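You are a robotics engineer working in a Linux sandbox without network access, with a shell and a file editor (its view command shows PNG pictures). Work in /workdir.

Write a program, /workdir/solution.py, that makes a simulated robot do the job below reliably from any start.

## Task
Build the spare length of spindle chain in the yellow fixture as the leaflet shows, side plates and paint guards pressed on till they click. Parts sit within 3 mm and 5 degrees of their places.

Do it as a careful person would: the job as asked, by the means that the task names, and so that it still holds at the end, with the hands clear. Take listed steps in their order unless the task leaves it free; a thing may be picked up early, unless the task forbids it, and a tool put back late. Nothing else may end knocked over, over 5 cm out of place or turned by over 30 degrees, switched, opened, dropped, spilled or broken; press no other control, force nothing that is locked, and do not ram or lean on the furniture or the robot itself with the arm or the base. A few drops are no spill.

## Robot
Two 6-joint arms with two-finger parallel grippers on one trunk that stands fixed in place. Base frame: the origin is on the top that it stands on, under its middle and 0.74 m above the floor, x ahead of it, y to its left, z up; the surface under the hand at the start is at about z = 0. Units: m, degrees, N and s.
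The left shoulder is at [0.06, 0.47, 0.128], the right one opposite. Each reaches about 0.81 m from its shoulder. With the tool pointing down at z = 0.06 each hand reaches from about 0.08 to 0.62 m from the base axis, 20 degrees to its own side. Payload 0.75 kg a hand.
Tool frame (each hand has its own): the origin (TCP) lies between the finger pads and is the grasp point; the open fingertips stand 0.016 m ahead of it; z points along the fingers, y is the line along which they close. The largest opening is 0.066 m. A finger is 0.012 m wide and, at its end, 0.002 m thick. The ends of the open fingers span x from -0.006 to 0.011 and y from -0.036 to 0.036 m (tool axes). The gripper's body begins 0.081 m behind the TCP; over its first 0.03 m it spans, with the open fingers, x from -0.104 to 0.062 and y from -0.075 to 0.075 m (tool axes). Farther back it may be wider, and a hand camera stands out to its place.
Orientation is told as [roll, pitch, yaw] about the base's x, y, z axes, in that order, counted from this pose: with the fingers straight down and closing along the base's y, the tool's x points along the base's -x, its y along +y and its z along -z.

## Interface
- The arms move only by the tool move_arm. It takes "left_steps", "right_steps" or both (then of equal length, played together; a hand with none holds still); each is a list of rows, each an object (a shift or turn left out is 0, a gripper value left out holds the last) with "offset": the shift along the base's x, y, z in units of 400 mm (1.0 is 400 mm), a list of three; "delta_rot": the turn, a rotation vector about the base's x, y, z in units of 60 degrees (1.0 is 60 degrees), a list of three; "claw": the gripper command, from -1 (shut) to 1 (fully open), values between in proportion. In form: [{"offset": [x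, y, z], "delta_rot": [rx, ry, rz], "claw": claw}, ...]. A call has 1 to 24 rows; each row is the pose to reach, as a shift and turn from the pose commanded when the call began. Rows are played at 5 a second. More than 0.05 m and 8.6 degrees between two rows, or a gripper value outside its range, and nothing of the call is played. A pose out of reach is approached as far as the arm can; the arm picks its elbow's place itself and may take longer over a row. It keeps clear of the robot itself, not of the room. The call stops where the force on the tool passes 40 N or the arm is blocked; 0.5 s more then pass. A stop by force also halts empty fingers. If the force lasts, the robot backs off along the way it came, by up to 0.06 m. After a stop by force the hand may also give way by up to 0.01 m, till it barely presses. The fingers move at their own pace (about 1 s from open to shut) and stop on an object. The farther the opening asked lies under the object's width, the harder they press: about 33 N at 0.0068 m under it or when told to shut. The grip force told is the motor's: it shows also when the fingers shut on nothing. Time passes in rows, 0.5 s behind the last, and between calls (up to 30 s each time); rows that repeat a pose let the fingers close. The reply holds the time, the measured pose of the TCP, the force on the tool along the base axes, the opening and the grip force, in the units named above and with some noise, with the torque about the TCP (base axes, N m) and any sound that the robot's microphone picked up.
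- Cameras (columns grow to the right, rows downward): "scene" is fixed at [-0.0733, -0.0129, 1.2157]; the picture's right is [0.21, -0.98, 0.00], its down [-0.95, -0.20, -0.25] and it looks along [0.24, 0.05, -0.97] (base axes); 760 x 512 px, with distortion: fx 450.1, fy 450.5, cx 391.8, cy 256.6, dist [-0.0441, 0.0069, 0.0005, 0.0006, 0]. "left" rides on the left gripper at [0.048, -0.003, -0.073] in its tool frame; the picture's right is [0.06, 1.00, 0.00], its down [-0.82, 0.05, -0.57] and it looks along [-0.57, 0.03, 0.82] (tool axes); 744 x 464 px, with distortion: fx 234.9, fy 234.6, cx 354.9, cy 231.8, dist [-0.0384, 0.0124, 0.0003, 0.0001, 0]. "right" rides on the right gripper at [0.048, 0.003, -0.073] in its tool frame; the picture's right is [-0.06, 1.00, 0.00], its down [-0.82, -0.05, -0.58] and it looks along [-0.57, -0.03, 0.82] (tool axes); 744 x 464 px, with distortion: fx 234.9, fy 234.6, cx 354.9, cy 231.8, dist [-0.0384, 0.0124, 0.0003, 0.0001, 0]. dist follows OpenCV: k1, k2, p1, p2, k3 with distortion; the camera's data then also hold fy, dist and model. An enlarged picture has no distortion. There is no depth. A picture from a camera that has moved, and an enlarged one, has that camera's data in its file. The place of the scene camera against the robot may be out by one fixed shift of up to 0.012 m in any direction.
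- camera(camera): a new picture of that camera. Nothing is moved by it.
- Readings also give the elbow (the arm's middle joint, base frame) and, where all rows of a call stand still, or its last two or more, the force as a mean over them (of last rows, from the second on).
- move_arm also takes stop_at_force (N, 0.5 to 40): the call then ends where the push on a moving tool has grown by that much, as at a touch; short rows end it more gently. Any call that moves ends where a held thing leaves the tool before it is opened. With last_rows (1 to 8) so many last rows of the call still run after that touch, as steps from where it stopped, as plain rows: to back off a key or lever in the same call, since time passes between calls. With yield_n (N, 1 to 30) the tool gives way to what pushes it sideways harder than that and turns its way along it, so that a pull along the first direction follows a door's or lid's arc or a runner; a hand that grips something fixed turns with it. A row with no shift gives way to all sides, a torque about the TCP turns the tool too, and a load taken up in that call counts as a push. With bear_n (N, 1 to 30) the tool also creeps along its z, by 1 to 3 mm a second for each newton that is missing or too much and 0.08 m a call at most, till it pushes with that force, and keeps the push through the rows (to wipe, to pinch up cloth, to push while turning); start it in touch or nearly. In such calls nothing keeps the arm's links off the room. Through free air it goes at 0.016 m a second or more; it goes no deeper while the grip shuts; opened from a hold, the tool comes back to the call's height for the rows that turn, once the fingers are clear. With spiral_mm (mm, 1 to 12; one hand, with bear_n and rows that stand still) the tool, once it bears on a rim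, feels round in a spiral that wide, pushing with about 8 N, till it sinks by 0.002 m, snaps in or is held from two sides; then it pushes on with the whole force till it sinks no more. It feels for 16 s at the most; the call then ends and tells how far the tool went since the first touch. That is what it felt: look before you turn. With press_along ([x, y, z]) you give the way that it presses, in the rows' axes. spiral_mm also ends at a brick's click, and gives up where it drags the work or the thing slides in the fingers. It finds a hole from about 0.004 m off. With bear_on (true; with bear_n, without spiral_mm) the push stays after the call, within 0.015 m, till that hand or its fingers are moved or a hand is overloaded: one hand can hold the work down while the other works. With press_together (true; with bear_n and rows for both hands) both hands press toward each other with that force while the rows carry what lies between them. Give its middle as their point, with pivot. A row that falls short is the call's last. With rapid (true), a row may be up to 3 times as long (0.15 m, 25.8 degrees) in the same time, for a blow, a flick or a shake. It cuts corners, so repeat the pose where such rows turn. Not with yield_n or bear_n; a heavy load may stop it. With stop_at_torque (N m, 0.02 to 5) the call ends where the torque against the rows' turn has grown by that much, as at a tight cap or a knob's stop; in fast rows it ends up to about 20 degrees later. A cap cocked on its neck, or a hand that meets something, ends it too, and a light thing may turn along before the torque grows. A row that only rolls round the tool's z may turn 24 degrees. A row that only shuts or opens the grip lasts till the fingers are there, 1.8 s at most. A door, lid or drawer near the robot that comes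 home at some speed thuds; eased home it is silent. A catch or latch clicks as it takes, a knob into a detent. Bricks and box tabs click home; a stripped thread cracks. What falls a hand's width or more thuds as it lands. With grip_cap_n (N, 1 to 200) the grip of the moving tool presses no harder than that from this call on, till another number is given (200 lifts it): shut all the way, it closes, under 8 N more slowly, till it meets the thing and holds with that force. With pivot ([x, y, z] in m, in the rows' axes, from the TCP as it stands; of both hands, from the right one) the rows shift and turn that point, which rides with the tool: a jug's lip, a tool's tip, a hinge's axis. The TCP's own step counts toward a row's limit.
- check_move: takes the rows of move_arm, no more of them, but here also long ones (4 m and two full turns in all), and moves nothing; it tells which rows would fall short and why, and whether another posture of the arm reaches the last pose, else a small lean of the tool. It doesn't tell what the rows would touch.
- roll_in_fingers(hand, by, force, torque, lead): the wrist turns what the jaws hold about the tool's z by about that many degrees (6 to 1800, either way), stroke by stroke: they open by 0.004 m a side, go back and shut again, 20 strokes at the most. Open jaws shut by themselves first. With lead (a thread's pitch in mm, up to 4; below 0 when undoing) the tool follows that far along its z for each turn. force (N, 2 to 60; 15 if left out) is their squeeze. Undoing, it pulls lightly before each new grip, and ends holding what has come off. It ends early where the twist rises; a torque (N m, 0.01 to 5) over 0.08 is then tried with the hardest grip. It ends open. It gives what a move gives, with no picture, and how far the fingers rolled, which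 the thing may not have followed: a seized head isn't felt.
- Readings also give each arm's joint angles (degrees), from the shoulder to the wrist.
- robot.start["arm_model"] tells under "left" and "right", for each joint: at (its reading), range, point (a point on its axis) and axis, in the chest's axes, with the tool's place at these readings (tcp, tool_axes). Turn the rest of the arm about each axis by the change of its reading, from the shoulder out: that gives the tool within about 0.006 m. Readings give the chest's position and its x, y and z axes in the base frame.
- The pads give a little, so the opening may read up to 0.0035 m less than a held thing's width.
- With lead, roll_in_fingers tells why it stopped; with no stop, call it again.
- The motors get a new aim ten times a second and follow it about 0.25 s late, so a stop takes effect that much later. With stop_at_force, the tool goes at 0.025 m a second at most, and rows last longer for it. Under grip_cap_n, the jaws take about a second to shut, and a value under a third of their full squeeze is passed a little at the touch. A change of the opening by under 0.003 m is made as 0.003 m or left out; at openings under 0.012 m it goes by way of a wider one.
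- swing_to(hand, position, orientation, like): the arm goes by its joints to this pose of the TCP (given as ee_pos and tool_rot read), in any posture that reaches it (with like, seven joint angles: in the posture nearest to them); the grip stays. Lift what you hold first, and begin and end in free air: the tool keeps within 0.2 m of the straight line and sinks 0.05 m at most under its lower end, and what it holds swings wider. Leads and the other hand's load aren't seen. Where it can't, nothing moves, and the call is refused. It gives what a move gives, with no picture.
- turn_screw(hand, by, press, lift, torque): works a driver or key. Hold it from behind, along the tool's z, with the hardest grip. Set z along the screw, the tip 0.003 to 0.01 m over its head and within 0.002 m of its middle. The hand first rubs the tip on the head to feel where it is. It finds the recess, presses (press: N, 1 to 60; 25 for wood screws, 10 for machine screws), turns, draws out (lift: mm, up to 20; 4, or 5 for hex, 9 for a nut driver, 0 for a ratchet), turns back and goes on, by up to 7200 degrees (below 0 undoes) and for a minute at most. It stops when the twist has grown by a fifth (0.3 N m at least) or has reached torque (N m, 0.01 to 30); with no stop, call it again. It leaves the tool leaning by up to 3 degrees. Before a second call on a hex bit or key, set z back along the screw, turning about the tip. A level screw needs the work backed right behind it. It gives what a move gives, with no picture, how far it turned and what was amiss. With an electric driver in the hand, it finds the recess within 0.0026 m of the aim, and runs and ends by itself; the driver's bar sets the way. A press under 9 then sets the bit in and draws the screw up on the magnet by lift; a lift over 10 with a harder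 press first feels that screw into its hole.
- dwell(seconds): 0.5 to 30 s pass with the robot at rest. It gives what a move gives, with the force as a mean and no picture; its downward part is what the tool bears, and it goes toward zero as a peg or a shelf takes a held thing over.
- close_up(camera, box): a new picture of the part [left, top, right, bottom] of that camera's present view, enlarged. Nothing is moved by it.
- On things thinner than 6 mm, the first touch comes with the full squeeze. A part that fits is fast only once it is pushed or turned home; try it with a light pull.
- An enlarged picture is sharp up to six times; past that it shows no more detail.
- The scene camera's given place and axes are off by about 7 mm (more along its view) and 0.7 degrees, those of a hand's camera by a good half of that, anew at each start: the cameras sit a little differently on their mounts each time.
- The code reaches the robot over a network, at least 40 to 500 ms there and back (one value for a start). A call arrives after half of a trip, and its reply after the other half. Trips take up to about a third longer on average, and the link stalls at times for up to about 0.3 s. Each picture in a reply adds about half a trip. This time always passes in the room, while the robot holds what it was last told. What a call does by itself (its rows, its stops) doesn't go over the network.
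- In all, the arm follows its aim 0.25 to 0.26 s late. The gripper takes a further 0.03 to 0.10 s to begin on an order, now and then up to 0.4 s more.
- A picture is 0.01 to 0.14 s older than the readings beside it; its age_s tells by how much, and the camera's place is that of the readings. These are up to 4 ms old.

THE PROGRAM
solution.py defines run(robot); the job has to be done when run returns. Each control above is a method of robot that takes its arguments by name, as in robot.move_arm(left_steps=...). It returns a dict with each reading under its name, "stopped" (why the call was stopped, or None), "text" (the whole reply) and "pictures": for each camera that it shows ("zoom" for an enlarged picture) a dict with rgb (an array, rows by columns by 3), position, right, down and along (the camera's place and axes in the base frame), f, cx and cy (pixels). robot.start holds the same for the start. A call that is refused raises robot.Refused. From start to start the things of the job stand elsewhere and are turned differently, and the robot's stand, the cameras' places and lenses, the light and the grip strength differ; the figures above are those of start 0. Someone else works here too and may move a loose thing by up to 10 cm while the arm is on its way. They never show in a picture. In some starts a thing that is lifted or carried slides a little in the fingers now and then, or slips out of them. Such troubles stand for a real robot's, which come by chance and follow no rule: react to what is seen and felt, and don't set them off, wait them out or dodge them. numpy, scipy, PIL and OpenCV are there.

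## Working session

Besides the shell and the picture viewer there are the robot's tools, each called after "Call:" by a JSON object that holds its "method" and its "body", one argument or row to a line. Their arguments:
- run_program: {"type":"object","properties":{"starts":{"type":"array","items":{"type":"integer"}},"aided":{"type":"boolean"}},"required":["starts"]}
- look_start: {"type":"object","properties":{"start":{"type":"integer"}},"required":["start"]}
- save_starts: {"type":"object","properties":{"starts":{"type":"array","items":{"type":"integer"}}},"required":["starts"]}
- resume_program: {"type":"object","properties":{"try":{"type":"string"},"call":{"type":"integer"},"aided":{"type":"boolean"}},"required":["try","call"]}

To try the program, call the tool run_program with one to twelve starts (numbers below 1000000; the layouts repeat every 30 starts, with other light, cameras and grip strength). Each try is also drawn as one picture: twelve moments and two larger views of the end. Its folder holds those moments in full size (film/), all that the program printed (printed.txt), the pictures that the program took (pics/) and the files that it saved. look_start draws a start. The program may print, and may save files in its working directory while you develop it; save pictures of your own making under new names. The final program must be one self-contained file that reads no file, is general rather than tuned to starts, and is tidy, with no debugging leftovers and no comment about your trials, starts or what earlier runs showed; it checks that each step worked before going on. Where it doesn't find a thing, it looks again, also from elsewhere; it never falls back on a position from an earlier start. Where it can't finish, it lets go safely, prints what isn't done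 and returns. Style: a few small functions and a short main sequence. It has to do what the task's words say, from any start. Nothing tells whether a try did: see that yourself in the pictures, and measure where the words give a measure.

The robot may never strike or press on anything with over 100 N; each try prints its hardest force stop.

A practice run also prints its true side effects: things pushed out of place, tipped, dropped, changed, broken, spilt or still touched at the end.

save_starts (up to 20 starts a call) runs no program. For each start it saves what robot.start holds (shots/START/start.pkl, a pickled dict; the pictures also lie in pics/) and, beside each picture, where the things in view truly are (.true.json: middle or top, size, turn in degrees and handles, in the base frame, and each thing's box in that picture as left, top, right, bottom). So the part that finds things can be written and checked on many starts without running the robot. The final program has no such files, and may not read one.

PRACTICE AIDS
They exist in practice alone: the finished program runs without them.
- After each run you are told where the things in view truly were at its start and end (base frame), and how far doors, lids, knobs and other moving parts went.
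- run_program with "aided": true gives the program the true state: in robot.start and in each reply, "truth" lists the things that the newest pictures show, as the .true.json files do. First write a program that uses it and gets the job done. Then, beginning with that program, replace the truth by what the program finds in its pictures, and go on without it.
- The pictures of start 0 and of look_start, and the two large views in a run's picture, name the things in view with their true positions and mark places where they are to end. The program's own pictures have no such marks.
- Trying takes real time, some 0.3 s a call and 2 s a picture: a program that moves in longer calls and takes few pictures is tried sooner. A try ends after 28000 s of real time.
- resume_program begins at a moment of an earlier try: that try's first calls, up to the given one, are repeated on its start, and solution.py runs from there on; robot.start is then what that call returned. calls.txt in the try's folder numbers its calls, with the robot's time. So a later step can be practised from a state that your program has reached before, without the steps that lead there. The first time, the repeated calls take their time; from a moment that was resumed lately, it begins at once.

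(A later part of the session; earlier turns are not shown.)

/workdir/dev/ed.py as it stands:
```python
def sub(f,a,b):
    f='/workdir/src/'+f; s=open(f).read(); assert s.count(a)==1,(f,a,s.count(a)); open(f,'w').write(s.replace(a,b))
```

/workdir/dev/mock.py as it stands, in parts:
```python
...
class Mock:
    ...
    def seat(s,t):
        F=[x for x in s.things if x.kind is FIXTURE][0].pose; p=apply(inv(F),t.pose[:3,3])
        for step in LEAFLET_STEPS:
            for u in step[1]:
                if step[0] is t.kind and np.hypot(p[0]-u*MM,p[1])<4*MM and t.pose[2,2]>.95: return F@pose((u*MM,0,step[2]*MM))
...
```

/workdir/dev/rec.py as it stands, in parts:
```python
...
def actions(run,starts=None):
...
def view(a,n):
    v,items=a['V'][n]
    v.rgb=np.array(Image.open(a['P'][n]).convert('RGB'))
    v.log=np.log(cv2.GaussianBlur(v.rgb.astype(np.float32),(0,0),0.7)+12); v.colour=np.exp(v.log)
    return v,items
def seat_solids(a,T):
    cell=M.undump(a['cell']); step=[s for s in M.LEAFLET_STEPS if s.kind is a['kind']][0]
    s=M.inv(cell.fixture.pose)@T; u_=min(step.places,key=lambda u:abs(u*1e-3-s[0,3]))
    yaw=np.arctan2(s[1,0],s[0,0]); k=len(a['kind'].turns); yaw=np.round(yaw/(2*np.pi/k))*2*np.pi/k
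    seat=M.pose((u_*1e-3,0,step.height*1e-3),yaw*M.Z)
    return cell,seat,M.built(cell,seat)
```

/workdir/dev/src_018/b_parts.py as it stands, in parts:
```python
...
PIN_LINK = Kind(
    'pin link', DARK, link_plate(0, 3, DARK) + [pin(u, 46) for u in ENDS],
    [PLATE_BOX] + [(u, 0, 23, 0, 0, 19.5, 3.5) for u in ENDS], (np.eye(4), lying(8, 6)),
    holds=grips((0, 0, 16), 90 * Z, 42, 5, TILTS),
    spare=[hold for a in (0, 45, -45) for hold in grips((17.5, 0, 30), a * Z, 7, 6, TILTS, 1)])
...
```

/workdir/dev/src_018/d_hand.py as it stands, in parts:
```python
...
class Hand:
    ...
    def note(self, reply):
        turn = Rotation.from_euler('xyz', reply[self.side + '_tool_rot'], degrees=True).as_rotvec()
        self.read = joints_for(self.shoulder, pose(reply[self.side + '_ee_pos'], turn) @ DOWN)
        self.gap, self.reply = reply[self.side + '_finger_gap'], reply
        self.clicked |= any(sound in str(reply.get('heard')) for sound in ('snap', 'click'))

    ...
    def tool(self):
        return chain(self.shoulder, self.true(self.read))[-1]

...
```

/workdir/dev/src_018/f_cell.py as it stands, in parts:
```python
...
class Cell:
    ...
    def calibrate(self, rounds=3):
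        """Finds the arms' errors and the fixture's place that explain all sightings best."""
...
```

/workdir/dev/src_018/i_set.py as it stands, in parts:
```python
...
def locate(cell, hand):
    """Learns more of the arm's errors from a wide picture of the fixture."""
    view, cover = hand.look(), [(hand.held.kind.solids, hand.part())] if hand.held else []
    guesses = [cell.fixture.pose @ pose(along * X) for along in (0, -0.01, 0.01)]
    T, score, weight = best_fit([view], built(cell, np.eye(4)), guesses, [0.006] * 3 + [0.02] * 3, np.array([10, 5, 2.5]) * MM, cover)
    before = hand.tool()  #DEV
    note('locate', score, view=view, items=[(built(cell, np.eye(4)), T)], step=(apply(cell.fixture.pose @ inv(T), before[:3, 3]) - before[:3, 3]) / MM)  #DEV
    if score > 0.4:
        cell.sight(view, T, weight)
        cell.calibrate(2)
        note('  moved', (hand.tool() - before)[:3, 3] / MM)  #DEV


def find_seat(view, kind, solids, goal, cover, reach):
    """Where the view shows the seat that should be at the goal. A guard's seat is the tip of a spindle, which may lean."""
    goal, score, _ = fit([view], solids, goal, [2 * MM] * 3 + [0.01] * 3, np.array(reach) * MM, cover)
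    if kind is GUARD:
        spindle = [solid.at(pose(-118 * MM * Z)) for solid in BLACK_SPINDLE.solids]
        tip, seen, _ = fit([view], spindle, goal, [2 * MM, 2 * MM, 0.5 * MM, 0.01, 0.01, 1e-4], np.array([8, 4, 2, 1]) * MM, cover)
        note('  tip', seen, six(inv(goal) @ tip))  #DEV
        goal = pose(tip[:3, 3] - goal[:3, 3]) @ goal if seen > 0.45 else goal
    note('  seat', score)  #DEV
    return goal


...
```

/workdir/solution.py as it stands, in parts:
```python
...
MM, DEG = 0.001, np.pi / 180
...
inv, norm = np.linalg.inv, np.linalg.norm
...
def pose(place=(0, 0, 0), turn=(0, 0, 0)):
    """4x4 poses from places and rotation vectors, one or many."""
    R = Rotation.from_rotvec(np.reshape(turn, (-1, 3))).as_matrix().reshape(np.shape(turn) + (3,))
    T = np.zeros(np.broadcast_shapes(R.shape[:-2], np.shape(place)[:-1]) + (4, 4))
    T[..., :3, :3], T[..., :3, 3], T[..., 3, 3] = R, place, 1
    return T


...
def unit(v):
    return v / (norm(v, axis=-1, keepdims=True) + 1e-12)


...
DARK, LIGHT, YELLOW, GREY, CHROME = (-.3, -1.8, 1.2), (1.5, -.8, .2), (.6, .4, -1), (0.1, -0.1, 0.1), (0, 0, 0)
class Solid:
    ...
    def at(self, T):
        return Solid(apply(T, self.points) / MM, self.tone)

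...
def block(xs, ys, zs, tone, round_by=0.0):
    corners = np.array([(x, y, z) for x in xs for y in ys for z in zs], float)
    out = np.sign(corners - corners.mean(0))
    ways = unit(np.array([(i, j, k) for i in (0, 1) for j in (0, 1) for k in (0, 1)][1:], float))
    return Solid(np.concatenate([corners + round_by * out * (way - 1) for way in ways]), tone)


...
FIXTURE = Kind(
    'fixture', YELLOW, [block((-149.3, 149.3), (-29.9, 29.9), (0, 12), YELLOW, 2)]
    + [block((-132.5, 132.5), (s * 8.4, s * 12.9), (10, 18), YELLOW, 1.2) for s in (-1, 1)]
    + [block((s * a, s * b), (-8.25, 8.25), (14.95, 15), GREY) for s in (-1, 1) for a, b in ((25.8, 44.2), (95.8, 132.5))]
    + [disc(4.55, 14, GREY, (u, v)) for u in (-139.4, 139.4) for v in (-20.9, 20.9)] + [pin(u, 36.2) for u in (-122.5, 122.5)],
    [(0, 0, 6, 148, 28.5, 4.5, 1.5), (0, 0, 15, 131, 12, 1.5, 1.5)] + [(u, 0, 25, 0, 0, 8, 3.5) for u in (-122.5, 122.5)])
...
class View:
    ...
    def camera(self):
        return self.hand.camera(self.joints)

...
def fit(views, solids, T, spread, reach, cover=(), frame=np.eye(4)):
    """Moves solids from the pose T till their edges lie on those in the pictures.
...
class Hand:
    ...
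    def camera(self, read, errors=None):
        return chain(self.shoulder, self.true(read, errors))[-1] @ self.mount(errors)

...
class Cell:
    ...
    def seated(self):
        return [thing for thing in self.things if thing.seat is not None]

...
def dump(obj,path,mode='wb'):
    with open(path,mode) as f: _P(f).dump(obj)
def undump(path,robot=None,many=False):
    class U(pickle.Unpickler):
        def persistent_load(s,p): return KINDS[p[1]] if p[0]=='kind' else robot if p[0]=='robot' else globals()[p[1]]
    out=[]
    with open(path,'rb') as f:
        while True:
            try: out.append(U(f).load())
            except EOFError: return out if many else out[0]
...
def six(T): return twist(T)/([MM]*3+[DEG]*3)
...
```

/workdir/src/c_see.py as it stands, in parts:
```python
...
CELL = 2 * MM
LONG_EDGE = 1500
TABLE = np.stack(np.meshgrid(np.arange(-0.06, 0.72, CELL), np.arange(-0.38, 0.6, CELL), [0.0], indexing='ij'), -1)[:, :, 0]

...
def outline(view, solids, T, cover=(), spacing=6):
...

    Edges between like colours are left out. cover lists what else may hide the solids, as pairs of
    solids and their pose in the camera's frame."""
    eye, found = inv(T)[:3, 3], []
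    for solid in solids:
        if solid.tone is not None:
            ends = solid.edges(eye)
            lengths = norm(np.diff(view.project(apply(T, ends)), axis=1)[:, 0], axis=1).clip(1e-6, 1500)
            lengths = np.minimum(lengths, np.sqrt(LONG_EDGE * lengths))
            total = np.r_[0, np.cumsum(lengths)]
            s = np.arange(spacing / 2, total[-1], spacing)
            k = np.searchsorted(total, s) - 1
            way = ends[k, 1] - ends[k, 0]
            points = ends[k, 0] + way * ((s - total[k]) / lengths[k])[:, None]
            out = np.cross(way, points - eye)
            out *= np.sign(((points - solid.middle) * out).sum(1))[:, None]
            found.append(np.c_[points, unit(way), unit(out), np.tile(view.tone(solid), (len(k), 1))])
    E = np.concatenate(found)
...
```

```bash
cd /workdir/dev && cat > t48.py <<'E'
# drift of the measured seat from the calibrated one (after locate)
from rec import *
from solution import *
np.set_printoptions(linewidth=220,suppress=True,precision=1)
out={}
for a in actions('018'):
    if a['what']!='TAKE': continue
    G=None; k=0; ent=False
    for l in a['lines']:
        if ' locate ' in l: G=None; k=0; ent=False
        if 'entered' in l: ent=True
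        if ' measure ' in l:
            n=int(l.split()[0]); v,items=a['V'][n]; seen=items[1][1]
            if G is None:
                s=np.array(l.split('seat=[')[1].split(']')[0].split(),float); G=seen@inv(pose(s[:3]*MM,s[3:]*DEG))
            cell=undump(a['cell']); u_=(inv(cell.fixture.pose)@seen)[0,3]
            d=(seen-G)[:3,3]/MM; ray=unit(G[:3,3]-v.camera()[:3,3]); r=six(inv(G)@seen)[3:]
            key=(a['kind'].name,'mid' if abs(u_)<0.04 else 'end','first' if k==0 else 'rest' if ent else 'hover')
            side=unit(np.cross(Z,ray)); up=np.cross(ray,side)
            out.setdefault(key,[]).append(np.r_[d@ray,d@side,d@up,d[2],r]); k+=1; ent=False
for key in sorted(out):
    A=np.array(out[key]); print('%-40s'%(key,),len(A),'mean',A.mean(0),'sd',A.std(0),'max',abs(A).max(0))
E
python3 t48.py
```

```text
('black spindle', 'end', 'first')        22 mean [-0.5 -0.1  0.1  0.5  0.   0.   0. ] sd [0.6 0.3 0.4 0.5 0.4 0.2 0.2] max [2.3 0.7 0.8 2.1 1.  0.5 0.8]
('black spindle', 'end', 'hover')        22 mean [-0.6 -0.1  0.5  0.7 -0.1  0.1  0.1] sd [0.9 0.4 0.4 0.8 0.5 0.2 0.3] max [3.1 0.7 1.2 3.1 1.2 0.4 1.1]
('black spindle', 'end', 'rest')         22 mean [-0.6 -0.   0.5  0.8 -0.1  0.1  0.1] sd [0.9 0.5 0.5 0.8 0.6 0.3 0.3] max [2.9 1.2 1.6 3.1 1.6 0.6 1.1]
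('black spindle', 'mid', 'first')        22 mean [-0.2  0.2  0.1  0.2 -0.1  0.3 -0. ] sd [0.6 0.4 0.4 0.5 0.2 0.3 0.2] max [1.9 0.7 1.  1.7 0.4 0.8 0.4]
('black spindle', 'mid', 'hover')        22 mean [-0.4  0.2  0.2  0.4 -0.   0.4  0. ] sd [0.6 0.4 0.3 0.5 0.2 0.3 0.2] max [1.6 1.  0.7 1.6 0.5 0.9 0.3]
('black spindle', 'mid', 'rest')         22 mean [-0.3  0.1  0.3  0.4  0.   0.5  0.1] sd [0.4 0.5 0.3 0.4 0.2 0.3 0.2] max [1.  1.1 0.8 1.1 0.5 1.  0.4]
('paint guard', 'end', 'first')          22 mean [-0.4  0.2  0.3  0.5  0.   0.1  0.1] sd [1.3 1.1 0.8 1.1 0.3 0.3 0.4] max [4.3 2.6 1.8 4.1 0.6 0.5 1.1]
('paint guard', 'end', 'hover')          24 mean [-0.6  0.3  0.5  0.8 -0.   0.1  0.2] sd [1.5 1.1 1.1 1.5 0.3 0.3 0.4] max [6.2 3.  4.7 7.1 0.7 0.7 1.3]
('paint guard', 'end', 'rest')           23 mean [-0.   0.5  0.7  0.7 -0.1  0.2  0.3] sd [2.  1.8 1.3 1.6 0.3 0.4 0.5] max [5.9 5.4 5.4 6.9 0.6 0.9 1.6]
('paint guard', 'mid', 'first')          22 mean [ 0.4 -0.1  0.5  0.2  0.2  0.1  0. ] sd [0.7 0.8 0.7 0.6 0.3 0.4 0.4] max [1.8 1.3 3.  1.9 1.2 1.3 0.7]
('paint guard', 'mid', 'hover')          22 mean [ 0.1 -0.1  0.5  0.4  0.2  0.2  0.1] sd [0.8 0.8 0.7 0.5 0.3 0.4 0.5] max [1.9 1.5 3.2 2.1 1.3 1.7 0.9]
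('paint guard', 'mid', 'rest')           22 mean [ 0.5 -0.1  0.3  0.1  0.1  0.4  0.1] sd [0.9 1.7 0.8 0.7 0.3 0.5 0.8] max [2.8 3.9 3.1 2.4 0.9 2.1 1.5]
('pin link', 'end', 'first')             24 mean [ 0.1 -0.2  0.3 -0.  -0.1  0.1 -0. ] sd [0.5 0.8 1.2 0.6 0.4 0.2 0.1] max [1.6 3.7 4.5 1.9 1.1 0.4 0.4]
('pin link', 'end', 'hover')             28 mean [ 0.3  0.1  0.3 -0.2 -0.3  0.1  0. ] sd [0.5 0.5 1.5 0.6 0.7 0.3 0.2] max [1.4 1.2 5.9 1.8 1.4 0.6 0.5]
('pin link', 'end', 'rest')              26 mean [ 0.3  0.   0.4 -0.2 -0.6  0.1  0. ] sd [0.6 0.5 1.7 0.6 0.6 0.3 0.2] max [1.3 1.2 6.3 1.8 1.5 0.5 0.5]
('pin link', 'mid', 'first')             15 mean [ 0.9 -0.4  1.3 -0.5  0.4  0.2  0. ] sd [1.3 1.3 1.5 1.2 0.6 0.4 0.1] max [3.9 4.4 5.3 2.9 1.2 0.9 0.3]
('pin link', 'mid', 'hover')             45 mean [ 1.8 -0.9  0.4 -1.6  1.2 -0.1 -0. ] sd [1.2 1.2 1.2 1.1 0.9 0.3 0.2] max [5.  6.1 6.  4.4 2.4 0.9 0.9]
('pin link', 'mid', 'rest')              29 mean [ 1.8 -1.   0.6 -1.4  0.9 -0.  -0.1] sd [1.3 1.6 1.5 1.3 1.1 0.4 0.2] max [5.2 7.1 6.  4.6 2.2 1.6 1.1]
('roller link', 'end', 'first')          24 mean [ 0.  -0.2  0.5  0.1 -0.1 -0.  -0. ] sd [0.4 0.6 0.6 0.4 0.2 0.2 0.1] max [0.9 2.  2.  1.  0.6 0.6 0.3]
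('roller link', 'end', 'hover')          32 mean [ 0.2 -0.2  0.5 -0.  -0.1  0.   0. ] sd [0.5 0.7 0.6 0.5 0.5 0.4 0.1] max [1.5 2.3 1.8 1.2 1.4 1.  0.2]
('roller link', 'end', 'rest')           28 mean [ 0.2 -0.3  0.7  0.1  0.  -0.1  0. ] sd [0.6 0.8 0.7 0.6 0.4 0.5 0.2] max [1.7 2.6 2.7 1.7 1.  1.8 0.4]
('roller link', 'mid', 'first')          24 mean [-0.2  0.1  0.8  0.4 -0.2  0.  -0. ] sd [0.7 0.6 0.6 0.8 0.5 0.1 0.1] max [2.6 1.3 2.2 3.2 1.  0.5 0.3]
('roller link', 'mid', 'hover')          26 mean [-0.1  0.1  0.8  0.3 -0.3  0.1 -0. ] sd [0.8 0.6 0.7 0.9 0.7 0.2 0.1] max [3.  1.4 2.5 3.6 1.4 0.5 0.3]
('roller link', 'mid', 'rest')           25 mean [-0.   0.1  0.9  0.4 -0.1  0.2  0. ] sd [0.7 0.8 1.1 0.9 0.6 0.3 0.3] max [2.3 1.7 3.8 3.8 1.1 0.9 0.7]
('side plate', 'end', 'first')           23 mean [ 0.  -0.   0.4  0.2  0.2  0.   0. ] sd [0.4 0.4 0.6 0.4 0.4 0.2 0.1] max [0.8 1.  1.4 1.  1.1 0.4 0.2]
('side plate', 'end', 'hover')           27 mean [ 0.2 -0.2  0.5 -0.   0.3  0.1 -0. ] sd [0.4 0.4 0.5 0.5 0.5 0.3 0.2] max [1.1 0.9 1.5 1.  1.5 0.7 0.5]
('side plate', 'end', 'rest')            25 mean [ 0.3 -0.3  0.6  0.   0.4  0.1 -0.1] sd [0.4 0.5 0.7 0.5 0.6 0.4 0.3] max [1.2 1.  2.2 1.3 1.7 0.9 0.8]
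('side plate', 'mid', 'first')           12 mean [ 0.2  0.1  0.7  0.   0.3 -0.1 -0. ] sd [0.4 0.3 0.5 0.3 0.5 0.2 0.2] max [1.  0.5 1.5 0.5 0.9 0.4 0.4]
('side plate', 'mid', 'hover')           16 mean [ 0.5  0.   0.7 -0.3  0.3 -0.1  0. ] sd [0.3 0.3 0.5 0.3 0.5 0.3 0.2] max [1.2 0.7 1.4 0.8 1.2 0.6 0.3]
('side plate', 'mid', 'rest')            14 mean [ 0.6 -0.2  0.7 -0.3  0.4 -0.1 -0.1] sd [0.5 0.4 0.6 0.4 0.6 0.5 0.2] max [1.8 0.9 1.6 1.2 1.3 1.3 0.4]
('silver spindle', 'end', 'first')       23 mean [-0.1 -0.1  0.1  0.2  0.   0.2  0. ] sd [0.5 0.3 0.3 0.5 0.2 0.2 0.1] max [1.3 0.5 0.8 1.1 0.6 0.4 0.2]
('silver spindle', 'end', 'hover')       25 mean [ 0.4 -0.1  0.4 -0.1  0.   0.2  0.1] sd [1.6 0.4 0.4 1.3 0.3 0.3 0.1] max [4.6 0.7 1.4 3.3 0.9 0.8 0.5]
('silver spindle', 'end', 'rest')        24 mean [ 0.6 -0.1  0.5 -0.2  0.   0.1  0.1] sd [1.7 0.4 0.4 1.4 0.4 0.4 0.1] max [5.7 0.7 1.2 3.7 1.1 1.2 0.5]
```

```bash
cd /workdir/dev && cat > t49.py <<'E'
# dataset: all measure pictures of 018 (+019) with the anchor from the locate picture
from rec import *
from solution import *
import u
rows=[]
for a in actions('018'):
    if a['what']!='TAKE': continue
    loc=None; seq=[]
    for l in a['lines']:
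        if ' locate ' in l:
            loc=a['V'][int(l.split()[0])]; ent=False; first=True
        if 'entered' in l: ent=True
        if ' measure ' in l and loc:
            n=int(l.split()[0]); v,items=a['V'][n]; cell,seat,solids=seat_solids(a,items[1][1])
            anchor=v.hand.camera(loc[0].joints)@inv(loc[0].camera())@loc[1][0][1]
            s=inv(anchor)@items[1][1]; k=len(a['kind'].turns); yaw=np.round(np.arctan2(s[1,0],s[0,0])/(2*np.pi/k))*2*np.pi/k
            seq.append(dict(n=n,view=v,file=a['P'][n],part=items[0][1],seen=items[1][1],anchor=anchor@seat,rest=ent,first=first)); ent=first=False
    if seq: rows.append(dict(run='018',st=a['start'],kind=a['kind'],seat=seat,others=[(t.kind,t.seat) for t in cell.seated()],seq=seq))
dump(rows,'/tmp/seat.pkl'); print(len(rows))
np.set_printoptions(linewidth=220,suppress=True,precision=1)
out={}
for r in rows:
    for s in r['seq']:
        G,seen,v=s['anchor'],s['seen'],s['view']
        d=(seen-G)[:3,3]/MM; ray=unit(G[:3,3]-v.camera()[:3,3]); side=unit(np.cross(Z,ray)); up=np.cross(ray,side)
        if s['rest']: out.setdefault((r['kind'].name,abs(r['seat'][0,3])<0.04),[]).append(np.r_[d@ray,d@side,d@up,d[2],six(inv(G)@seen)[3:]])
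for key in sorted(out):
    A=np.array(out[key]); print('%-30s'%(key,),len(A),'mean',A.mean(0),'sd',A.std(0),'max',abs(A).max(0))
E
python3 t49.py; cat x9.py | head -60
```

```text
232
('black spindle', np.False_)   22 mean [ 0.1  0.2  0.5  0.1 -0.2 -0.1  0.1] sd [1.1 0.4 0.6 0.9 0.4 0.2 0.2] max [3.2 0.8 1.7 2.4 0.8 0.5 0.4]
('black spindle', np.True_)    22 mean [-0.3  0.   0.2  0.4  0.1  0.2  0.1] sd [0.7 0.3 0.3 0.7 0.2 0.3 0.1] max [2.1 0.6 0.9 2.1 0.5 0.7 0.3]
('paint guard', np.False_)     23 mean [-0.   0.4  0.6  0.6 -0.1  0.1  0.2] sd [1.3 1.1 0.7 0.8 0.2 0.3 0.4] max [3.2 3.1 1.9 2.3 0.5 0.6 2. ]
('paint guard', np.True_)      22 mean [ 0.6 -0.   0.5  0.3  0.   0.4  0.1] sd [0.7 1.6 0.3 0.3 0.2 0.3 0.8] max [2.  3.8 1.  0.8 0.4 0.8 1.7]
('pin link', np.False_)        26 mean [ 0.2  0.2  0.3 -0.1 -0.7  0.   0. ] sd [0.5 0.3 0.5 0.5 0.4 0.2 0.1] max [1.2 0.9 1.8 1.1 1.8 0.4 0.6]
('pin link', np.True_)         29 mean [ 1.5 -0.7 -0.2 -1.5 -0.  -0.2 -0.1] sd [1.4 0.7 0.4 1.3 0.8 0.4 0.2] max [4.7 1.9 1.2 4.2 1.6 1.5 1. ]
('roller link', np.False_)     28 mean [ 0.1  0.1  0.4  0.   0.  -0.3  0.1] sd [0.8 0.3 0.5 0.9 0.4 0.4 0.2] max [1.7 0.5 1.5 1.9 0.8 1.7 0.4]
('roller link', np.True_)      25 mean [ 0.7  0.2  0.2 -0.6  0.1 -0.1  0. ] sd [0.5 0.4 0.6 0.5 0.4 0.3 0.3] max [1.9 1.4 2.  1.6 1.  0.6 0.4]
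('side plate', np.False_)      25 mean [ 0.2 -0.2  0.3 -0.   0.2 -0.1 -0.1] sd [0.4 0.4 0.4 0.4 0.4 0.3 0.3] max [0.9 0.8 1.4 1.  1.1 0.8 0.6]
('side plate', np.True_)       14 mean [ 0.5 -0.2  0.1 -0.4  0.3 -0.4 -0.1] sd [0.5 0.3 0.3 0.4 0.4 0.6 0.2] max [1.6 0.6 0.9 1.4 0.9 2.  0.3]
('silver spindle', np.False_)  24 mean [ 0.8  0.   0.3 -0.5 -0.  -0.1  0.1] sd [0.8 0.3 0.4 0.5 0.2 0.2 0.1] max [3.4 0.9 1.2 1.9 0.5 0.5 0.3]


def leaning(goal, side, lean, back, up):
    return goal @ pose((side * (25.5 - back) * MM, 0, up * MM), side * lean * DEG * Y) @ pose(-side * 25.5 * MM * X)


VARIANTS = [(15, 3, 4, 0), (8, 3, 4, 0), (15, 2, 3, 1), (22, 3, 4, 0)]


def trial(cell, hand, step, seat, goal, variant, err, flip):
    lean, back, over, up = VARIANTS[variant]
    solids = built(cell, seat)
    costs = [strain(joints_for(hand.shoulder, leaning(goal, s, lean, back, 12) @ inv(hand.in_hand))) for s in (1, -1)]
    side = (1, -1)[np.argmin(costs)]
    if flip and max(costs) < 2.5: side = -side
    hand.line(leaning(goal, side, lean, back, 12) @ inv(hand.in_hand), 0.008)
    goal = measure(hand, solids, goal)
    aim = goal @ pose(err * MM)
    hand.settle(leaning(aim, side, lean, back, 8) @ inv(hand.in_hand), apply(hand.in_hand, side * 20 * MM * X), 0.7 * MM)
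    way = ([(lean, back, h) for h in np.linspace(8, up, 6)[1:]] + [(lean, back, up)] + [(lean, b, up) for b in np.linspace(back, -over, 5)[1:]]
           + [(lean, -over, up)])
    hand.play(joints_for(hand.shoulder, np.array([leaning(aim, side, *w) for w in way]) @ inv(hand.in_hand)))
    heel = apply(inv(goal) @ hand.part(), side * 25.5 * MM * X) / MM - side * 25.5 * X
    F = hand.force()
    way = [(a, -over + (over - 1.5) * k / 7, up - (up + 0.5) * k / 7) for k, a in enumerate(lean * np.array([.85, .65, .45, .3, .18, .08, 0, -.03]))] + [(0, -1, -2), (0, 0, -2)]
    hand.play(joints_for(hand.shoulder, np.array([leaning(aim, side, *w) for w in way]) @ inv(hand.in_hand)))
    read, G = six(inv(goal) @ hand.part()), hand.in_hand
    goal = measure(hand, solids, goal)
    note('RESULT', variant, side, round(seat[0, 3] / MM), hand.side, err=err, heel=heel * (side, 1, 1), F=F, read=read, seen=six(inv(goal) @ hand.part()), F2=hand.force(), slid=six(inv(G) @ hand.in_hand))
    hand.lift((step.entry + 12 - height(hand, goal)) * MM, 0.006)
    return goal


def run(robot):
    robot = start(robot)
    cell = Cell(robot)
    survey(cell)
    step = LEAFLET_STEPS[0]
    plan = best_plan(cell, cell.free(PIN_LINK), cell.seats(step)[:1], PIN_LINK.holds)
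    take(cell, plan)
    hand, k = plan.hand, 0
    costs, goals = efforts(cell, hand, hand.held, cell.seats(step), inv(hand.in_hand), hand.gap + 9 * MM)
    order = [i for i in np.argsort(-costs) if costs[i] < 4][:2]
    for i in order:
        seat, goal = line_up(cell, hand, step, inv(cell.fixture.pose) @ goals[i])
        for n in range(12):
            err = np.array([RANDOM.choice([-1, 1]), RANDOM.choice([-0.6, 0.6]), 0]) * (n >= 4)
            goal = trial(cell, hand, step, seat, goal, n % 4, err, n >= 8)
            if hand.gap < 0.035: return
        hand.lift(0.03)
```

```bash
cd /workdir/dev && cat > t50.py <<'E'
from rec import *
from solution import *
import u,time
from multiprocessing import Pool
np.set_printoptions(linewidth=220,suppress=True,precision=1)
HALF=(.3,.2,-.5)
def model(v):
    rest=FIXTURE.solids[1:]
    if v=='old': return FIXTURE.solids
    if v[0]=='t':
        w=float(v[1:]); return [block((-149.3,149.3),(-29.9,29.9),(0,12),HALF,2),block((-149.3+w,149.3-w),(-29.9+w,29.9-w),(11.9,12.02),YELLOW)]+rest
def job(r):
    res=[]
    for s in r['seq']:
        if not s['rest']: continue
        v=s['view']; v.colour=cv2.GaussianBlur(np.array(Image.open(s['file']).convert('RGB')).astype(np.float32),(0,0),0.7)+12
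        out=[]
        for name,long,dep,ang in VARS:
            M.LONG_EDGE=float(long)
            solids=[x.at(inv(r['seat'])) for x in model(name)]+[x.at(inv(r['seat'])@T) for k,T in r['others'] for x in k.solids]
            G=s['anchor']; ray=unit(G[:3,3]-v.camera()[:3,3]); side=unit(np.cross(Z,ray))
            F=G.copy(); F[:3,:3]=np.c_[side,np.cross(ray,side),ray]
            T,score,W=fit([v],solids,G,[2*MM,2*MM,float(dep)*MM]+[float(ang)]*3,np.array([4,2,1])*MM,[(r['kind'].solids,s['part'])],inv(G)@F)
            out.append(np.r_[six(inv(T)@s['part']),score,six(inv(G)@T)])
        del v.colour
        res.append((r['st'],s['n'],abs(r['seat'][0,3])<0.04,six(inv(s['seen'])@s['part']),np.array(out)))
    return res
if __name__=='__main__':
    rows=[r for r in undump('/tmp/seat.pkl') if r['kind'].name==sys.argv[1]]
    VARS=[a.split(',') for a in sys.argv[2:]]
    with Pool(2) as p: res=sum(p.map(job,rows),[])
    R=np.array([x[4] for x in res]); O=np.array([x[3] for x in res])
    z=O[:,2]; print('%-34s'%'as run',np.histogram(z,np.arange(-1.5,8,.5))[0],'mean',O[z<1.5].mean(0),'sd',O[z<1.5].std(0))
    for k,v in enumerate(VARS):
        z=R[:,k,2]; print('%-24s'%','.join(v),'score %.2f'%R[:,k,6].mean(),np.histogram(z,np.arange(-1.5,8,.5))[0],'mean',R[z<1.5,k,:6].mean(0),'sd',R[z<1.5,k,:6].std(0))
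    for x in res:
        if x[4][:,2].max()>1.3 or x[3][2]>1.3: print(x[:3],x[3][:3],x[4][:,2],x[4][-1,:6])
E
time python3 t50.py "pin link" old,1500,0.01,0.0001 old,1500,0.1,0.002 old,40,0.1,0.002 t1.2,40,0.1,0.002 t1.2,40,0.3,0.004 t1.2,40,0.01,0.0001
```

```text
as run                             [ 0  2  4 13 15  2  1  0  7  7  1  0  1  1  0  0  0  0] mean [0.1 0.3 0.4 0.8 0.1 0.1] sd [0.5 2.1 0.5 2.6 0.7 0.5]
old,1500,0.01,0.0001     score 0.53 [ 1  2  4 19 21  1  1  4  1  0  0  0  1  0  0  0  0  0] mean [ 0.1  0.4  0.4  0.   0.1 -0.1] sd [0.4 1.8 0.5 2.5 0.6 0.6]
old,1500,0.1,0.002       score 0.55 [ 1  2  4 17 23  1  0  4  2  0  0  0  1  0  0  0  0  0] mean [ 0.1  0.4  0.4  0.1  0.2 -0.1] sd [0.4 1.8 0.4 2.4 0.6 0.6]
old,40,0.1,0.002         score 0.47 [ 1  1  5 20 20  1  1  3  2  0  0  0  1  0  0  0  0  0] mean [ 0.1  0.4  0.4  0.   0.2 -0.1] sd [0.5 1.9 0.4 2.5 0.6 0.6]
t1.2,40,0.1,0.002        score 0.38 [ 1  2  4 19 21  1  1  3  2  0  0  0  1  0  0  0  0  0] mean [ 0.1  0.4  0.4  0.   0.2 -0.1] sd [0.6 1.9 0.4 2.5 0.6 0.6]
t1.2,40,0.3,0.004        score 0.40 [ 1  0  5 18 23  1  0  4  2  0  0  0  1  0  0  0  0  0] mean [ 0.1  0.4  0.4  0.1  0.2 -0.1] sd [0.6 1.9 0.4 2.5 0.6 0.6]
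t1.2,40,0.01,0.0001      score 0.37 [ 1  2  4 20 20  1  1  4  1  0  0  0  1  0  0  0  0  0] mean [ 0.1  0.4  0.4  0.   0.1 -0.1] sd [0.6 1.9 0.4 2.5 0.6 0.6]
(1, 54, np.True_) [-0.5  2.6  8.7] [4.8 4.7 4.8 4.7 4.6 4.7] [ 1.   5.   4.7 25.8  0.9 -2.8]
(1, 116, np.False_) [0.2 0.1 3. ] [1.9 2.  1.9 1.9 2.2 1.9] [ 0.5  0.3  1.9  0.7 -0.2  1. ]
(1, 127, np.False_) [-0.4  0.9  1.7] [0.4 0.6 0.5 0.5 0.8 0.5] [-0.2  1.1  0.5  0.2  0.1 -0.1]
(2, 71, np.True_) [-0.4 -0.9  2.6] [0.4 0.4 0.4 0.4 0.5 0.4] [ 0.5  0.3  0.4  0.1 -0.1  0.2]
(2, 84, np.True_) [-1.5 -1.8  3. ] [0.7 0.6 0.6 0.6 0.6 0.6] [-0.5 -0.6  0.6 -0.  -0.6 -0. ]
(2, 99, np.True_) [-0.5 -0.   2.7] [0.6 0.6 0.6 0.6 0.6 0.6] [0.5 1.1 0.6 0.4 0.4 0. ]
(2, 116, np.True_) [-0.3 -0.1  2.6] [0.7 0.8 0.7 0.9 0.9 0.9] [ 0.4  0.7  0.9 -0.7  1.   0.1]
(2, 127, np.True_) [-1.7 -1.1  4.9] [2. 2. 2. 2. 2. 2.] [-0.5  0.5  2.  10.2 -0.6 -0.9]
(2, 135, np.True_) [-0.1  0.2  3. ] [2.5 2.6 2.5 2.5 2.7 2.5] [-0.4  0.2  2.5 -0.6 -0.6 -0.2]
(2, 147, np.True_) [-0.1  0.   2.7] [2.4 2.5 2.4 2.4 2.4 2.4] [-0.3  0.1  2.4 -1.2 -1.3 -0.2]
(2, 182, np.True_) [-0.4 -0.1  2.8] [0.9 0.9 0.9 0.9 0.9 0.9] [0.4 0.9 0.9 0.  1.1 0.4]
(2, 199, np.True_) [-0.7 -0.4  5.1] [2.6 2.6 2.6 2.6 2.6 2.6] [ 0.4  0.9  2.6  1.3 -0.3 -0.3]
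(2, 217, np.True_) [-1.  -1.4  3.4] [0.7 0.7 0.7 0.7 0.7 0.7] [ 0.3  0.1  0.7  0.4  0.8 -0.6]
(2, 234, np.True_) [-1.7 -2.1  3.6] [0.5 0.5 0.5 0.5 0.5 0.5] [-0.4 -0.4  0.5  0.3  0.5 -0. ]
(13, 53, np.False_) [-0.6  0.9  3. ] [2.1 2.3 2.2 2.2 2.5 2.1] [-0.6  1.   2.1 -0.4 -0.8  0.1]
(15, 72, np.True_) [-2.  -1.1  2.7] [0.6 0.6 0.6 0.6 0.5 0.6] [-0.7  0.1  0.6 -0.3  0.3 -0.4]
(15, 83, np.True_) [-0.9 -0.6  3. ] [0.7 0.7 0.7 0.7 0.7 0.7] [ 0.3  0.6  0.7 -0.8  1.2 -1.2]
(15, 99, np.True_) [-1.1 -0.7  3.1] [0.8 0.8 0.8 0.8 0.7 0.8] [ 0.3  0.6  0.8 -0.5  1.  -1.5]
(15, 112, np.True_) [-1.5 -1.   3.2] [0.7 0.6 0.7 0.7 0.6 0.7] [-0.1  0.5  0.7 -0.1  0.5 -1.3]
(19, 86, np.True_) [ 1.  -0.6  1.3] [-0.3 -0.3 -0.3 -0.2 -0.2 -0.2] [ 2.9  0.7 -0.2 -0.5  0.8 -0.5]
real	0m6.296s
user	0m11.661s
sys	0m0.180s
```

```bash
cd /workdir/dev && sed -i 's/if x\[4\]\[:,2\].max()>1.3 or x\[3\]\[2\]>1.3: print/if abs(x[4][:,:2]).max()>2.2 or x[4][:,2].max()>4: print/' t50.py && for k in "pin link" "roller link" "side plate" "silver spindle" "black spindle"; do echo "== $k"; python3 t50.py "$k" old,1500,0.1,0.002 old,1500,0.5,0.002 old,1500,2,0.01; done 2>&1 | cut -c1-200
```

```text
== pin link
as run                             [ 0  2  4 13 15  2  1  0  7  7  1  0  1  1  0  0  0  0] mean [0.1 0.3 0.4 0.8 0.1 0.1] sd [0.5 2.1 0.5 2.6 0.7 0.5]
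old,1500,0.1,0.002       score 0.55 [ 1  2  4 17 23  1  0  4  2  0  0  0  1  0  0  0  0  0] mean [ 0.1  0.4  0.4  0.1  0.2 -0.1] sd [0.4 1.8 0.4 2.4 0.6 0.6]
old,1500,0.5,0.002       score 0.58 [ 0  2  2 18 23  2  1  1  5  0  0  1  0  0  0  0  0  0] mean [ 0.1  0.4  0.5  0.1  0.1 -0.1] sd [0.4 1.8 0.4 2.5 0.6 0.6]
old,1500,2,0.01          score 0.67 [ 0  2  4 19 14  1  2  1  7  4  0  1  0  0  0  0  0  0] mean [0.1 0.4 0.4 0.8 0.  0. ] sd [0.5 2.  0.4 2.5 0.5 0.5]
(1, 54, np.True_) [-0.5  2.6  8.7] [4.7 4.4 4.1] [ 1.1  5.1  4.1 26.7  0.9 -2.8]
(15, 124, np.True_) [ 1.4 12.1 -0.5] [-1.2 -0.5 -0.4] [ 1.3 12.1 -0.4 15.6  1.5 -0.6]
== roller link
as run                             [14 11  6  9  3  1  1  0  0  0  0  0  0  0  0  0  0  0] mean [ 0.6 -0.1 -0.6 -0.6 -0.8 -0.1] sd [0.7 0.5 0.7 1.2 0.9 0.4]
old,1500,0.1,0.002       score 0.57 [ 8 12  6  8  2  1  0  0  0  0  0  0  0  0  0  0  0  0] mean [ 0.7 -0.1 -0.7 -0.6 -1.  -0. ] sd [0.9 0.6 0.8 1.2 1.1 0.4]
old,1500,0.5,0.002       score 0.61 [13 12 11  8  3  1  0  0  0  0  0  0  0  0  0  0  0  0] mean [ 0.7 -0.1 -0.5 -0.6 -1.  -0. ] sd [0.9 0.6 0.7 1.2 1.1 0.4]
old,1500,2,0.01          score 0.65 [12 15  6  8  4  1  1  0  0  0  0  0  0  0  0  0  0  0] mean [ 0.6 -0.1 -0.5 -0.6 -1.  -0.1] sd [0.7 0.5 0.7 1.2 0.9 0.4]
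(1, 170, np.True_) [2.3 0.2 1.2] [0.6 1.  1.2] [ 2.3  0.2  1.2 -0.7 -2.7 -0.7]
(7, 182, np.True_) [ 1.4 -0.2 41. ] [40.6 40.9 41. ] [ 1.4 -0.2 41.   0.3 -0.4 -0.1]
(9, 170, np.False_) [ 0.4 -0.4 12.7] [12.2 12.5 12.8] [ 0.2 -0.4 12.8  0.4 -0.8 -0.1]
(15, 265, np.False_) [ 2.2  1.  18.9] [18.5 18.7 18.7] [ 2.6  1.2 18.7  0.9  0.4 -0.6]
(16, 140, np.True_) [ 1.2 -0.1 -0.6] [-1.2 -0.6 -0.5] [ 1.2 -0.1 -0.5  0.4 -1.2 -0.4]
(16, 211, np.False_) [ 1.1 -0.4 20. ] [18.5 19.4 20. ] [ 1.  -0.3 20.  -0.1 -1.9 -0.5]
(16, 220, np.False_) [-0.8  0.4 19.1] [17.5 18.6 19.2] [-0.8  0.3 19.2  0.5  0.1  0.7]
(18, 145, np.True_) [ 1.2 -0.1 -1.2] [-2.3 -1.4 -1.2] [ 1.3 -0.1 -1.2 -0.8 -2.3 -0.3]
(19, 176, np.True_) [ 1.6  0.5 -1.1] [-1.5 -1.3 -1. ] [ 1.7  0.6 -1.  -0.  -1.9 -0.9]
== side plate
as run                             [0 1 2 9 9 5 7 2 0 0 0 0 0 0 0 0 0 0] mean [ 0.9 -0.1  0.6 -0.2  0.4  0.3] sd [0.8 0.3 0.5 0.4 0.7 0.3]
old,1500,0.1,0.002       score 0.49 [2 2 6 4 6 7 7 1 0 0 0 0 0 0 0 0 0 0] mean [ 1.  -0.1  0.4 -0.1  0.2  0.3] sd [0.9 0.3 0.7 0.4 0.9 0.4]
old,1500,0.5,0.002       score 0.51 [0 1 2 8 7 9 6 2 0 0 0 0 0 0 0 0 0 0] mean [ 1.  -0.1  0.6 -0.1  0.2  0.3] sd [0.9 0.4 0.6 0.3 0.9 0.4]
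old,1500,2,0.01          score 0.54 [0 1 2 8 9 6 6 3 0 0 0 0 0 0 0 0 0 0] mean [ 1.  -0.1  0.6 -0.2  0.3  0.3] sd [0.8 0.3 0.6 0.4 0.8 0.3]
(2, 378, np.False_) [ 0.2 -0.6 23.7] [23.4 23.5 23.7] [ 0.2 -0.8 23.7  0.2  0.2 -0.1]
(2, 420, np.True_) [ 0.7 -1.6 24.2] [23.7 24.2 24.4] [ 0.6 -1.5 24.4 -0.6  1.   0.2]
(2, 427, np.True_) [ 0.3  0.3 24.6] [23.6 24.4 24.7] [ 0.2  0.  24.7 -0.6  2.3  0.4]
(15, 333, np.True_) [ 2.9 -0.5 -0.1] [-0.8 -0.2 -0.1] [ 2.9 -0.5 -0.1 -0.3  0.7  0.9]
(16, 326, np.False_) [ 2.  -0.6 25.2] [24.6 25.  25.2] [ 2.  -0.6 25.2 -0.4  0.1  0. ]
== silver spindle
as run                             [4 6 4 2 2 1 1 0 0 0 1 0 1 0 0 0 0 0] mean [-0.  -0.1 -0.5 -0.   0.6 -0.2] sd [0.6 0.5 0.7 0.3 0.8 0.3]
old,1500,0.1,0.002       score 0.67 [7 4 2 2 0 1 0 2 0 0 0 0 0 0 0 0 0 0] mean [ 0.3 -0.1 -1.  -0.   0.5 -0.1] sd [0.7 0.5 0.8 0.2 0.7 0.3]
old,1500,0.5,0.002       score 0.68 [7 5 2 2 0 1 0 0 2 0 0 0 0 0 0 0 0 0] mean [ 0.3 -0.1 -0.9 -0.   0.5 -0.1] sd [0.7 0.5 0.8 0.2 0.7 0.3]
old,1500,2,0.01          score 0.69 [7 3 4 3 1 1 0 0 0 0 0 2 0 0 0 0 0 0] mean [ 0.1 -0.1 -0.6 -0.   0.5 -0.2] sd [0.6 0.5 0.8 0.3 0.7 0.3]
(6, 419, np.False_) [-2.7 -0.2  3.9] [2.5 2.8 4.3] [-3.  -0.3  4.3 -0.5  1.5  0.3]
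(9, 336, np.False_) [ 1.2  2.2 25.2] [24.3 24.5 25.3] [ 1.2  2.2 25.3  0.3  1.   0.1]
(9, 347, np.False_) [-3.6 -0.8  4.6] [2.2 2.6 4. ] [-3.1 -0.7  4.   0.2  1.5  0. ]
== black spindle
as run                             [ 4 12 18  8  2  0  0  0  0  0  0  0  0  0  0  0  0  0] mean [ 0.4 -0.1 -0.4 -0.   0.3 -0.1] sd [0.7 0.6 0.5 0.3 0.5 0.4]
old,1500,0.1,0.002       score 0.56 [ 2  7 15 11  2  1  2  0  0  0  0  0  0  0  0  0  0  0] mean [ 0.4 -0.1 -0.3 -0.1  0.3 -0.1] sd [0.7 0.6 0.8 0.3 0.5 0.4]
old,1500,0.5,0.002       score 0.56 [ 2 11 16  8  2  1  1  0  0  0  0  0  0  0  0  0  0  0] mean [ 0.4 -0.1 -0.4 -0.1  0.3 -0.1] sd [0.7 0.6 0.6 0.3 0.5 0.4]
old,1500,2,0.01          score 0.58 [ 5 12 21  4  2  0  0  0  0  0  0  0  0  0  0  0  0  0] mean [ 0.5 -0.1 -0.4 -0.1  0.2 -0.1] sd [0.7 0.6 0.5 0.3 0.5 0.4]
```

```bash
cd /workdir && grep -h -B3 "TROUBLE" /dev/null; for f in runs/018_start*/notes.txt; do grep -B2 "TROUBLE" $f | grep -v "^--" | grep -v push | cut -c1-170 | sed "s|^|$(echo $f | sed 's/.*start//;s/\/.*//') |" | head -12; done; echo; grep -H "TROUBLE.*stopped\|slipped" runs/017_start*/notes.txt | cut -c1-200 | head
```

```text
14 146 251s spot roller link 0.62 step=[0.5 -0.2 0.0 0.0 -0.0 0.1]
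14 148 254s gripped 10.40 miss=[-0.8 -0.9 1.1 0.2 -0.4 0.1] F=[0.6 -0.3 5.5]
14 149 256s TROUBLE the left arm stopped: stopped in row 5 (left hand): the held thing left the tool; the commanded pose is now the measured one 
15 128 314s   seat 0.63
15 128 314s PLACED pin link 0.17 off=[-0.4 -3.1 -0.5 0.3 1.6 0.7]
15 128 314s TROUBLE a pin link does not sit in its place 
15 355 707s TROUBLE a side plate has not clicked 
15 376 744s TROUBLE a side plate has not clicked 
15 397 781s TROUBLE a side plate has not clicked 
15 417 815s TROUBLE a side plate has not clicked 
15 439 853s TROUBLE a side plate has not clicked 
15 462 894s TROUBLE a side plate has not clicked 
15 481 926s TROUBLE a side plate has not clicked 
15 501 960s TROUBLE a side plate has not clicked 
15 521 994s TROUBLE a side plate has not clicked 
16 143 275s TAKE roller link left 1 1.28 [216.5 154.4 8.9] [258.6 -46.9 15.0]
16 145 281s spot roller link 0.01 step=[1.2 5.4 0.2 -0.0 -0.0 2.6]
16 146 283s TROUBLE a roller link is not where it was 
18 466 812s TAKE paint guard right 0 2.04 [341.0 -194.3 10.0] [255.6 -97.4 154.0]
18 470 822s spot paint guard 0.01 step=[0.1 -1.0 -2.2 -1.2 -0.0 0.0]
18 471 823s TROUBLE a paint guard is not where it was 
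2 149 311s   seat 0.71
2 149 311s measure seat=[0.1 -0.1 -0.1 -0.2 -0.3 0.1] off=[0.4 -0.7 16.2 -1.1 -1.0 -0.1]
2 149 311s TROUBLE a pin link does not go in 
6 33 82s spot pin link 0.66 step=[0.3 0.3 -0.4 0.1 0.0 0.0]
6 35 87s gripped 40.70 miss=[0.5 -0.1 -0.1 0.0 0.0 0.0] F=[-0.5 -1.1 3.9]
6 36 89s TROUBLE the left arm stopped: stopped in row 6 (left hand): the held thing left the tool; the commanded pose is now the measured one 
6 155 347s spot roller link 0.61 step=[0.3 -0.5 -0.2 0.1 0.0 0.1]
6 157 351s gripped 10.60 miss=[0.5 -1.1 1.6 0.1 0.0 0.1] F=[-0.7 1.0 3.5]
6 158 353s TROUBLE the left arm stopped: stopped in row 6 (left hand): the held thing left the tool; the commanded pose is now the measured one 
7 428 776s TAKE paint guard left 2 1.74 [343.8 106.6 10.5] [257.8 76.0 154.0]
7 431 783s spot paint guard 0.03 step=[0.4 1.3 0.6 0.7 -0.0 -0.0]
7 432 784s TROUBLE a paint guard is not where it was 
9 351 615s   seat 0.61
9 351 615s PLACED silver spindle 0.69 off=[0.2 -0.5 3.5 -0.4 -0.7 0.3]
9 351 615s TROUBLE a silver spindle does not sit in its place 

runs/017_start14/notes.txt:241 445s TROUBLE the right arm stopped: stopped in row 5 (right hand): the held thing left the tool; the commanded pose is now the measured one
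runs/017_start3/notes.txt:213 395s TROUBLE the right arm stopped: stopped in row 6 (right hand): the held thing left the tool; the commanded pose is now the measured one
runs/017_start5/notes.txt:142 274s TROUBLE the left arm stopped: stopped in row 13 (left hand): the held thing left the tool; the commanded pose is now the measured one
runs/017_start8/notes.txt:122 256s TROUBLE the left arm stopped: stopped in row 6 (left hand): the held thing left the tool; the commanded pose is now the measured one
```

```bash
cd /workdir && python3 - <<'E'
import sys; sys.path.insert(0,'dev')
from ed import sub
sub('c_see.py',"""            lengths = np.minimum(lengths, np.sqrt(LONG_EDGE * lengths))
""","")
sub('c_see.py',"LONG_EDGE = 1500\n","")
sub('i_set.py','''    """Learns more of the arm's errors from a wide picture of the fixture."""''','''    """Learns more of the arm's errors from a wide picture of the fixture, and returns where that shows it."""''')
sub('i_set.py','''    if score > 0.4:
        cell.sight(view, T, weight)
        cell.calibrate(2)
        note('  moved', (hand.tool() - before)[:3, 3] / MM)  #DEV
''','''    if score < 0.4:
        return cell.fixture.pose
    seen = inv(view.camera()) @ T
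    cell.sight(view, T, weight)
    cell.calibrate(2)
    note('  moved', (hand.tool() - before)[:3, 3] / MM)  #DEV
    return view.camera() @ seen
''')
sub('i_set.py','''def find_seat(view, kind, solids, goal, cover, reach):
    """Where the view shows the seat that should be at the goal. A guard's seat is the tip of a spindle, which may lean."""
    goal, score, _ = fit([view], solids, goal, [2 * MM] * 3 + [0.01] * 3, np.array(reach) * MM, cover)
''','''def find_seat(view, kind, solids, goal, cover):
    """Where a close view shows the seat that a wide one showed at the goal, which is trusted for distance and turn.

    A guard's seat is the tip of a spindle, which may lean."""
    ray = unit((goal - view.camera())[:3, 3])
    sight = pose(goal[:3, 3], unit(np.cross(Z, ray)) * np.arccos(ray[2]))
    spread = [2 * MM, 2 * MM, (0.15 if kind is PIN_LINK else 0.5) * MM] + [0.002] * 3
    goal, score, _ = fit([view], solids, goal, spread, np.array([4, 2, 1]) * MM, cover, inv(goal) @ sight)
''')
E
grep -n "find_seat\|measure(\|locate(" src/*.py
```

```text
src/i_set.py:17:def locate(cell, hand):
src/i_set.py:33:def find_seat(view, kind, solids, goal, cover):
src/i_set.py:50:def measure(hand, solids, goal, widely=False):
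src/i_set.py:55:    seen = find_seat(view, kind, solids, goal, [(kind.solids, hand.part())], (6, 3, 1.5, 1)[not widely:])
src/i_set.py:75:        locate(cell, hand)
src/i_set.py:76:        goal = measure(hand, built(cell, seat), cell.fixture.pose @ seat, widely=True)
src/i_set.py:106:        goal = measure(hand, solids, goal)
src/i_set.py:110:        goal = measure(hand, solids, goal)
src/i_set.py:116:        goal = measure(hand, solids, goal, widely=True)
src/i_set.py:125:    goal = find_seat(view, kind, solids, goal, [(kind.solids, goal)], (4, 2, 1))
src/i_set.py:174:    locate(cell, hand)
```

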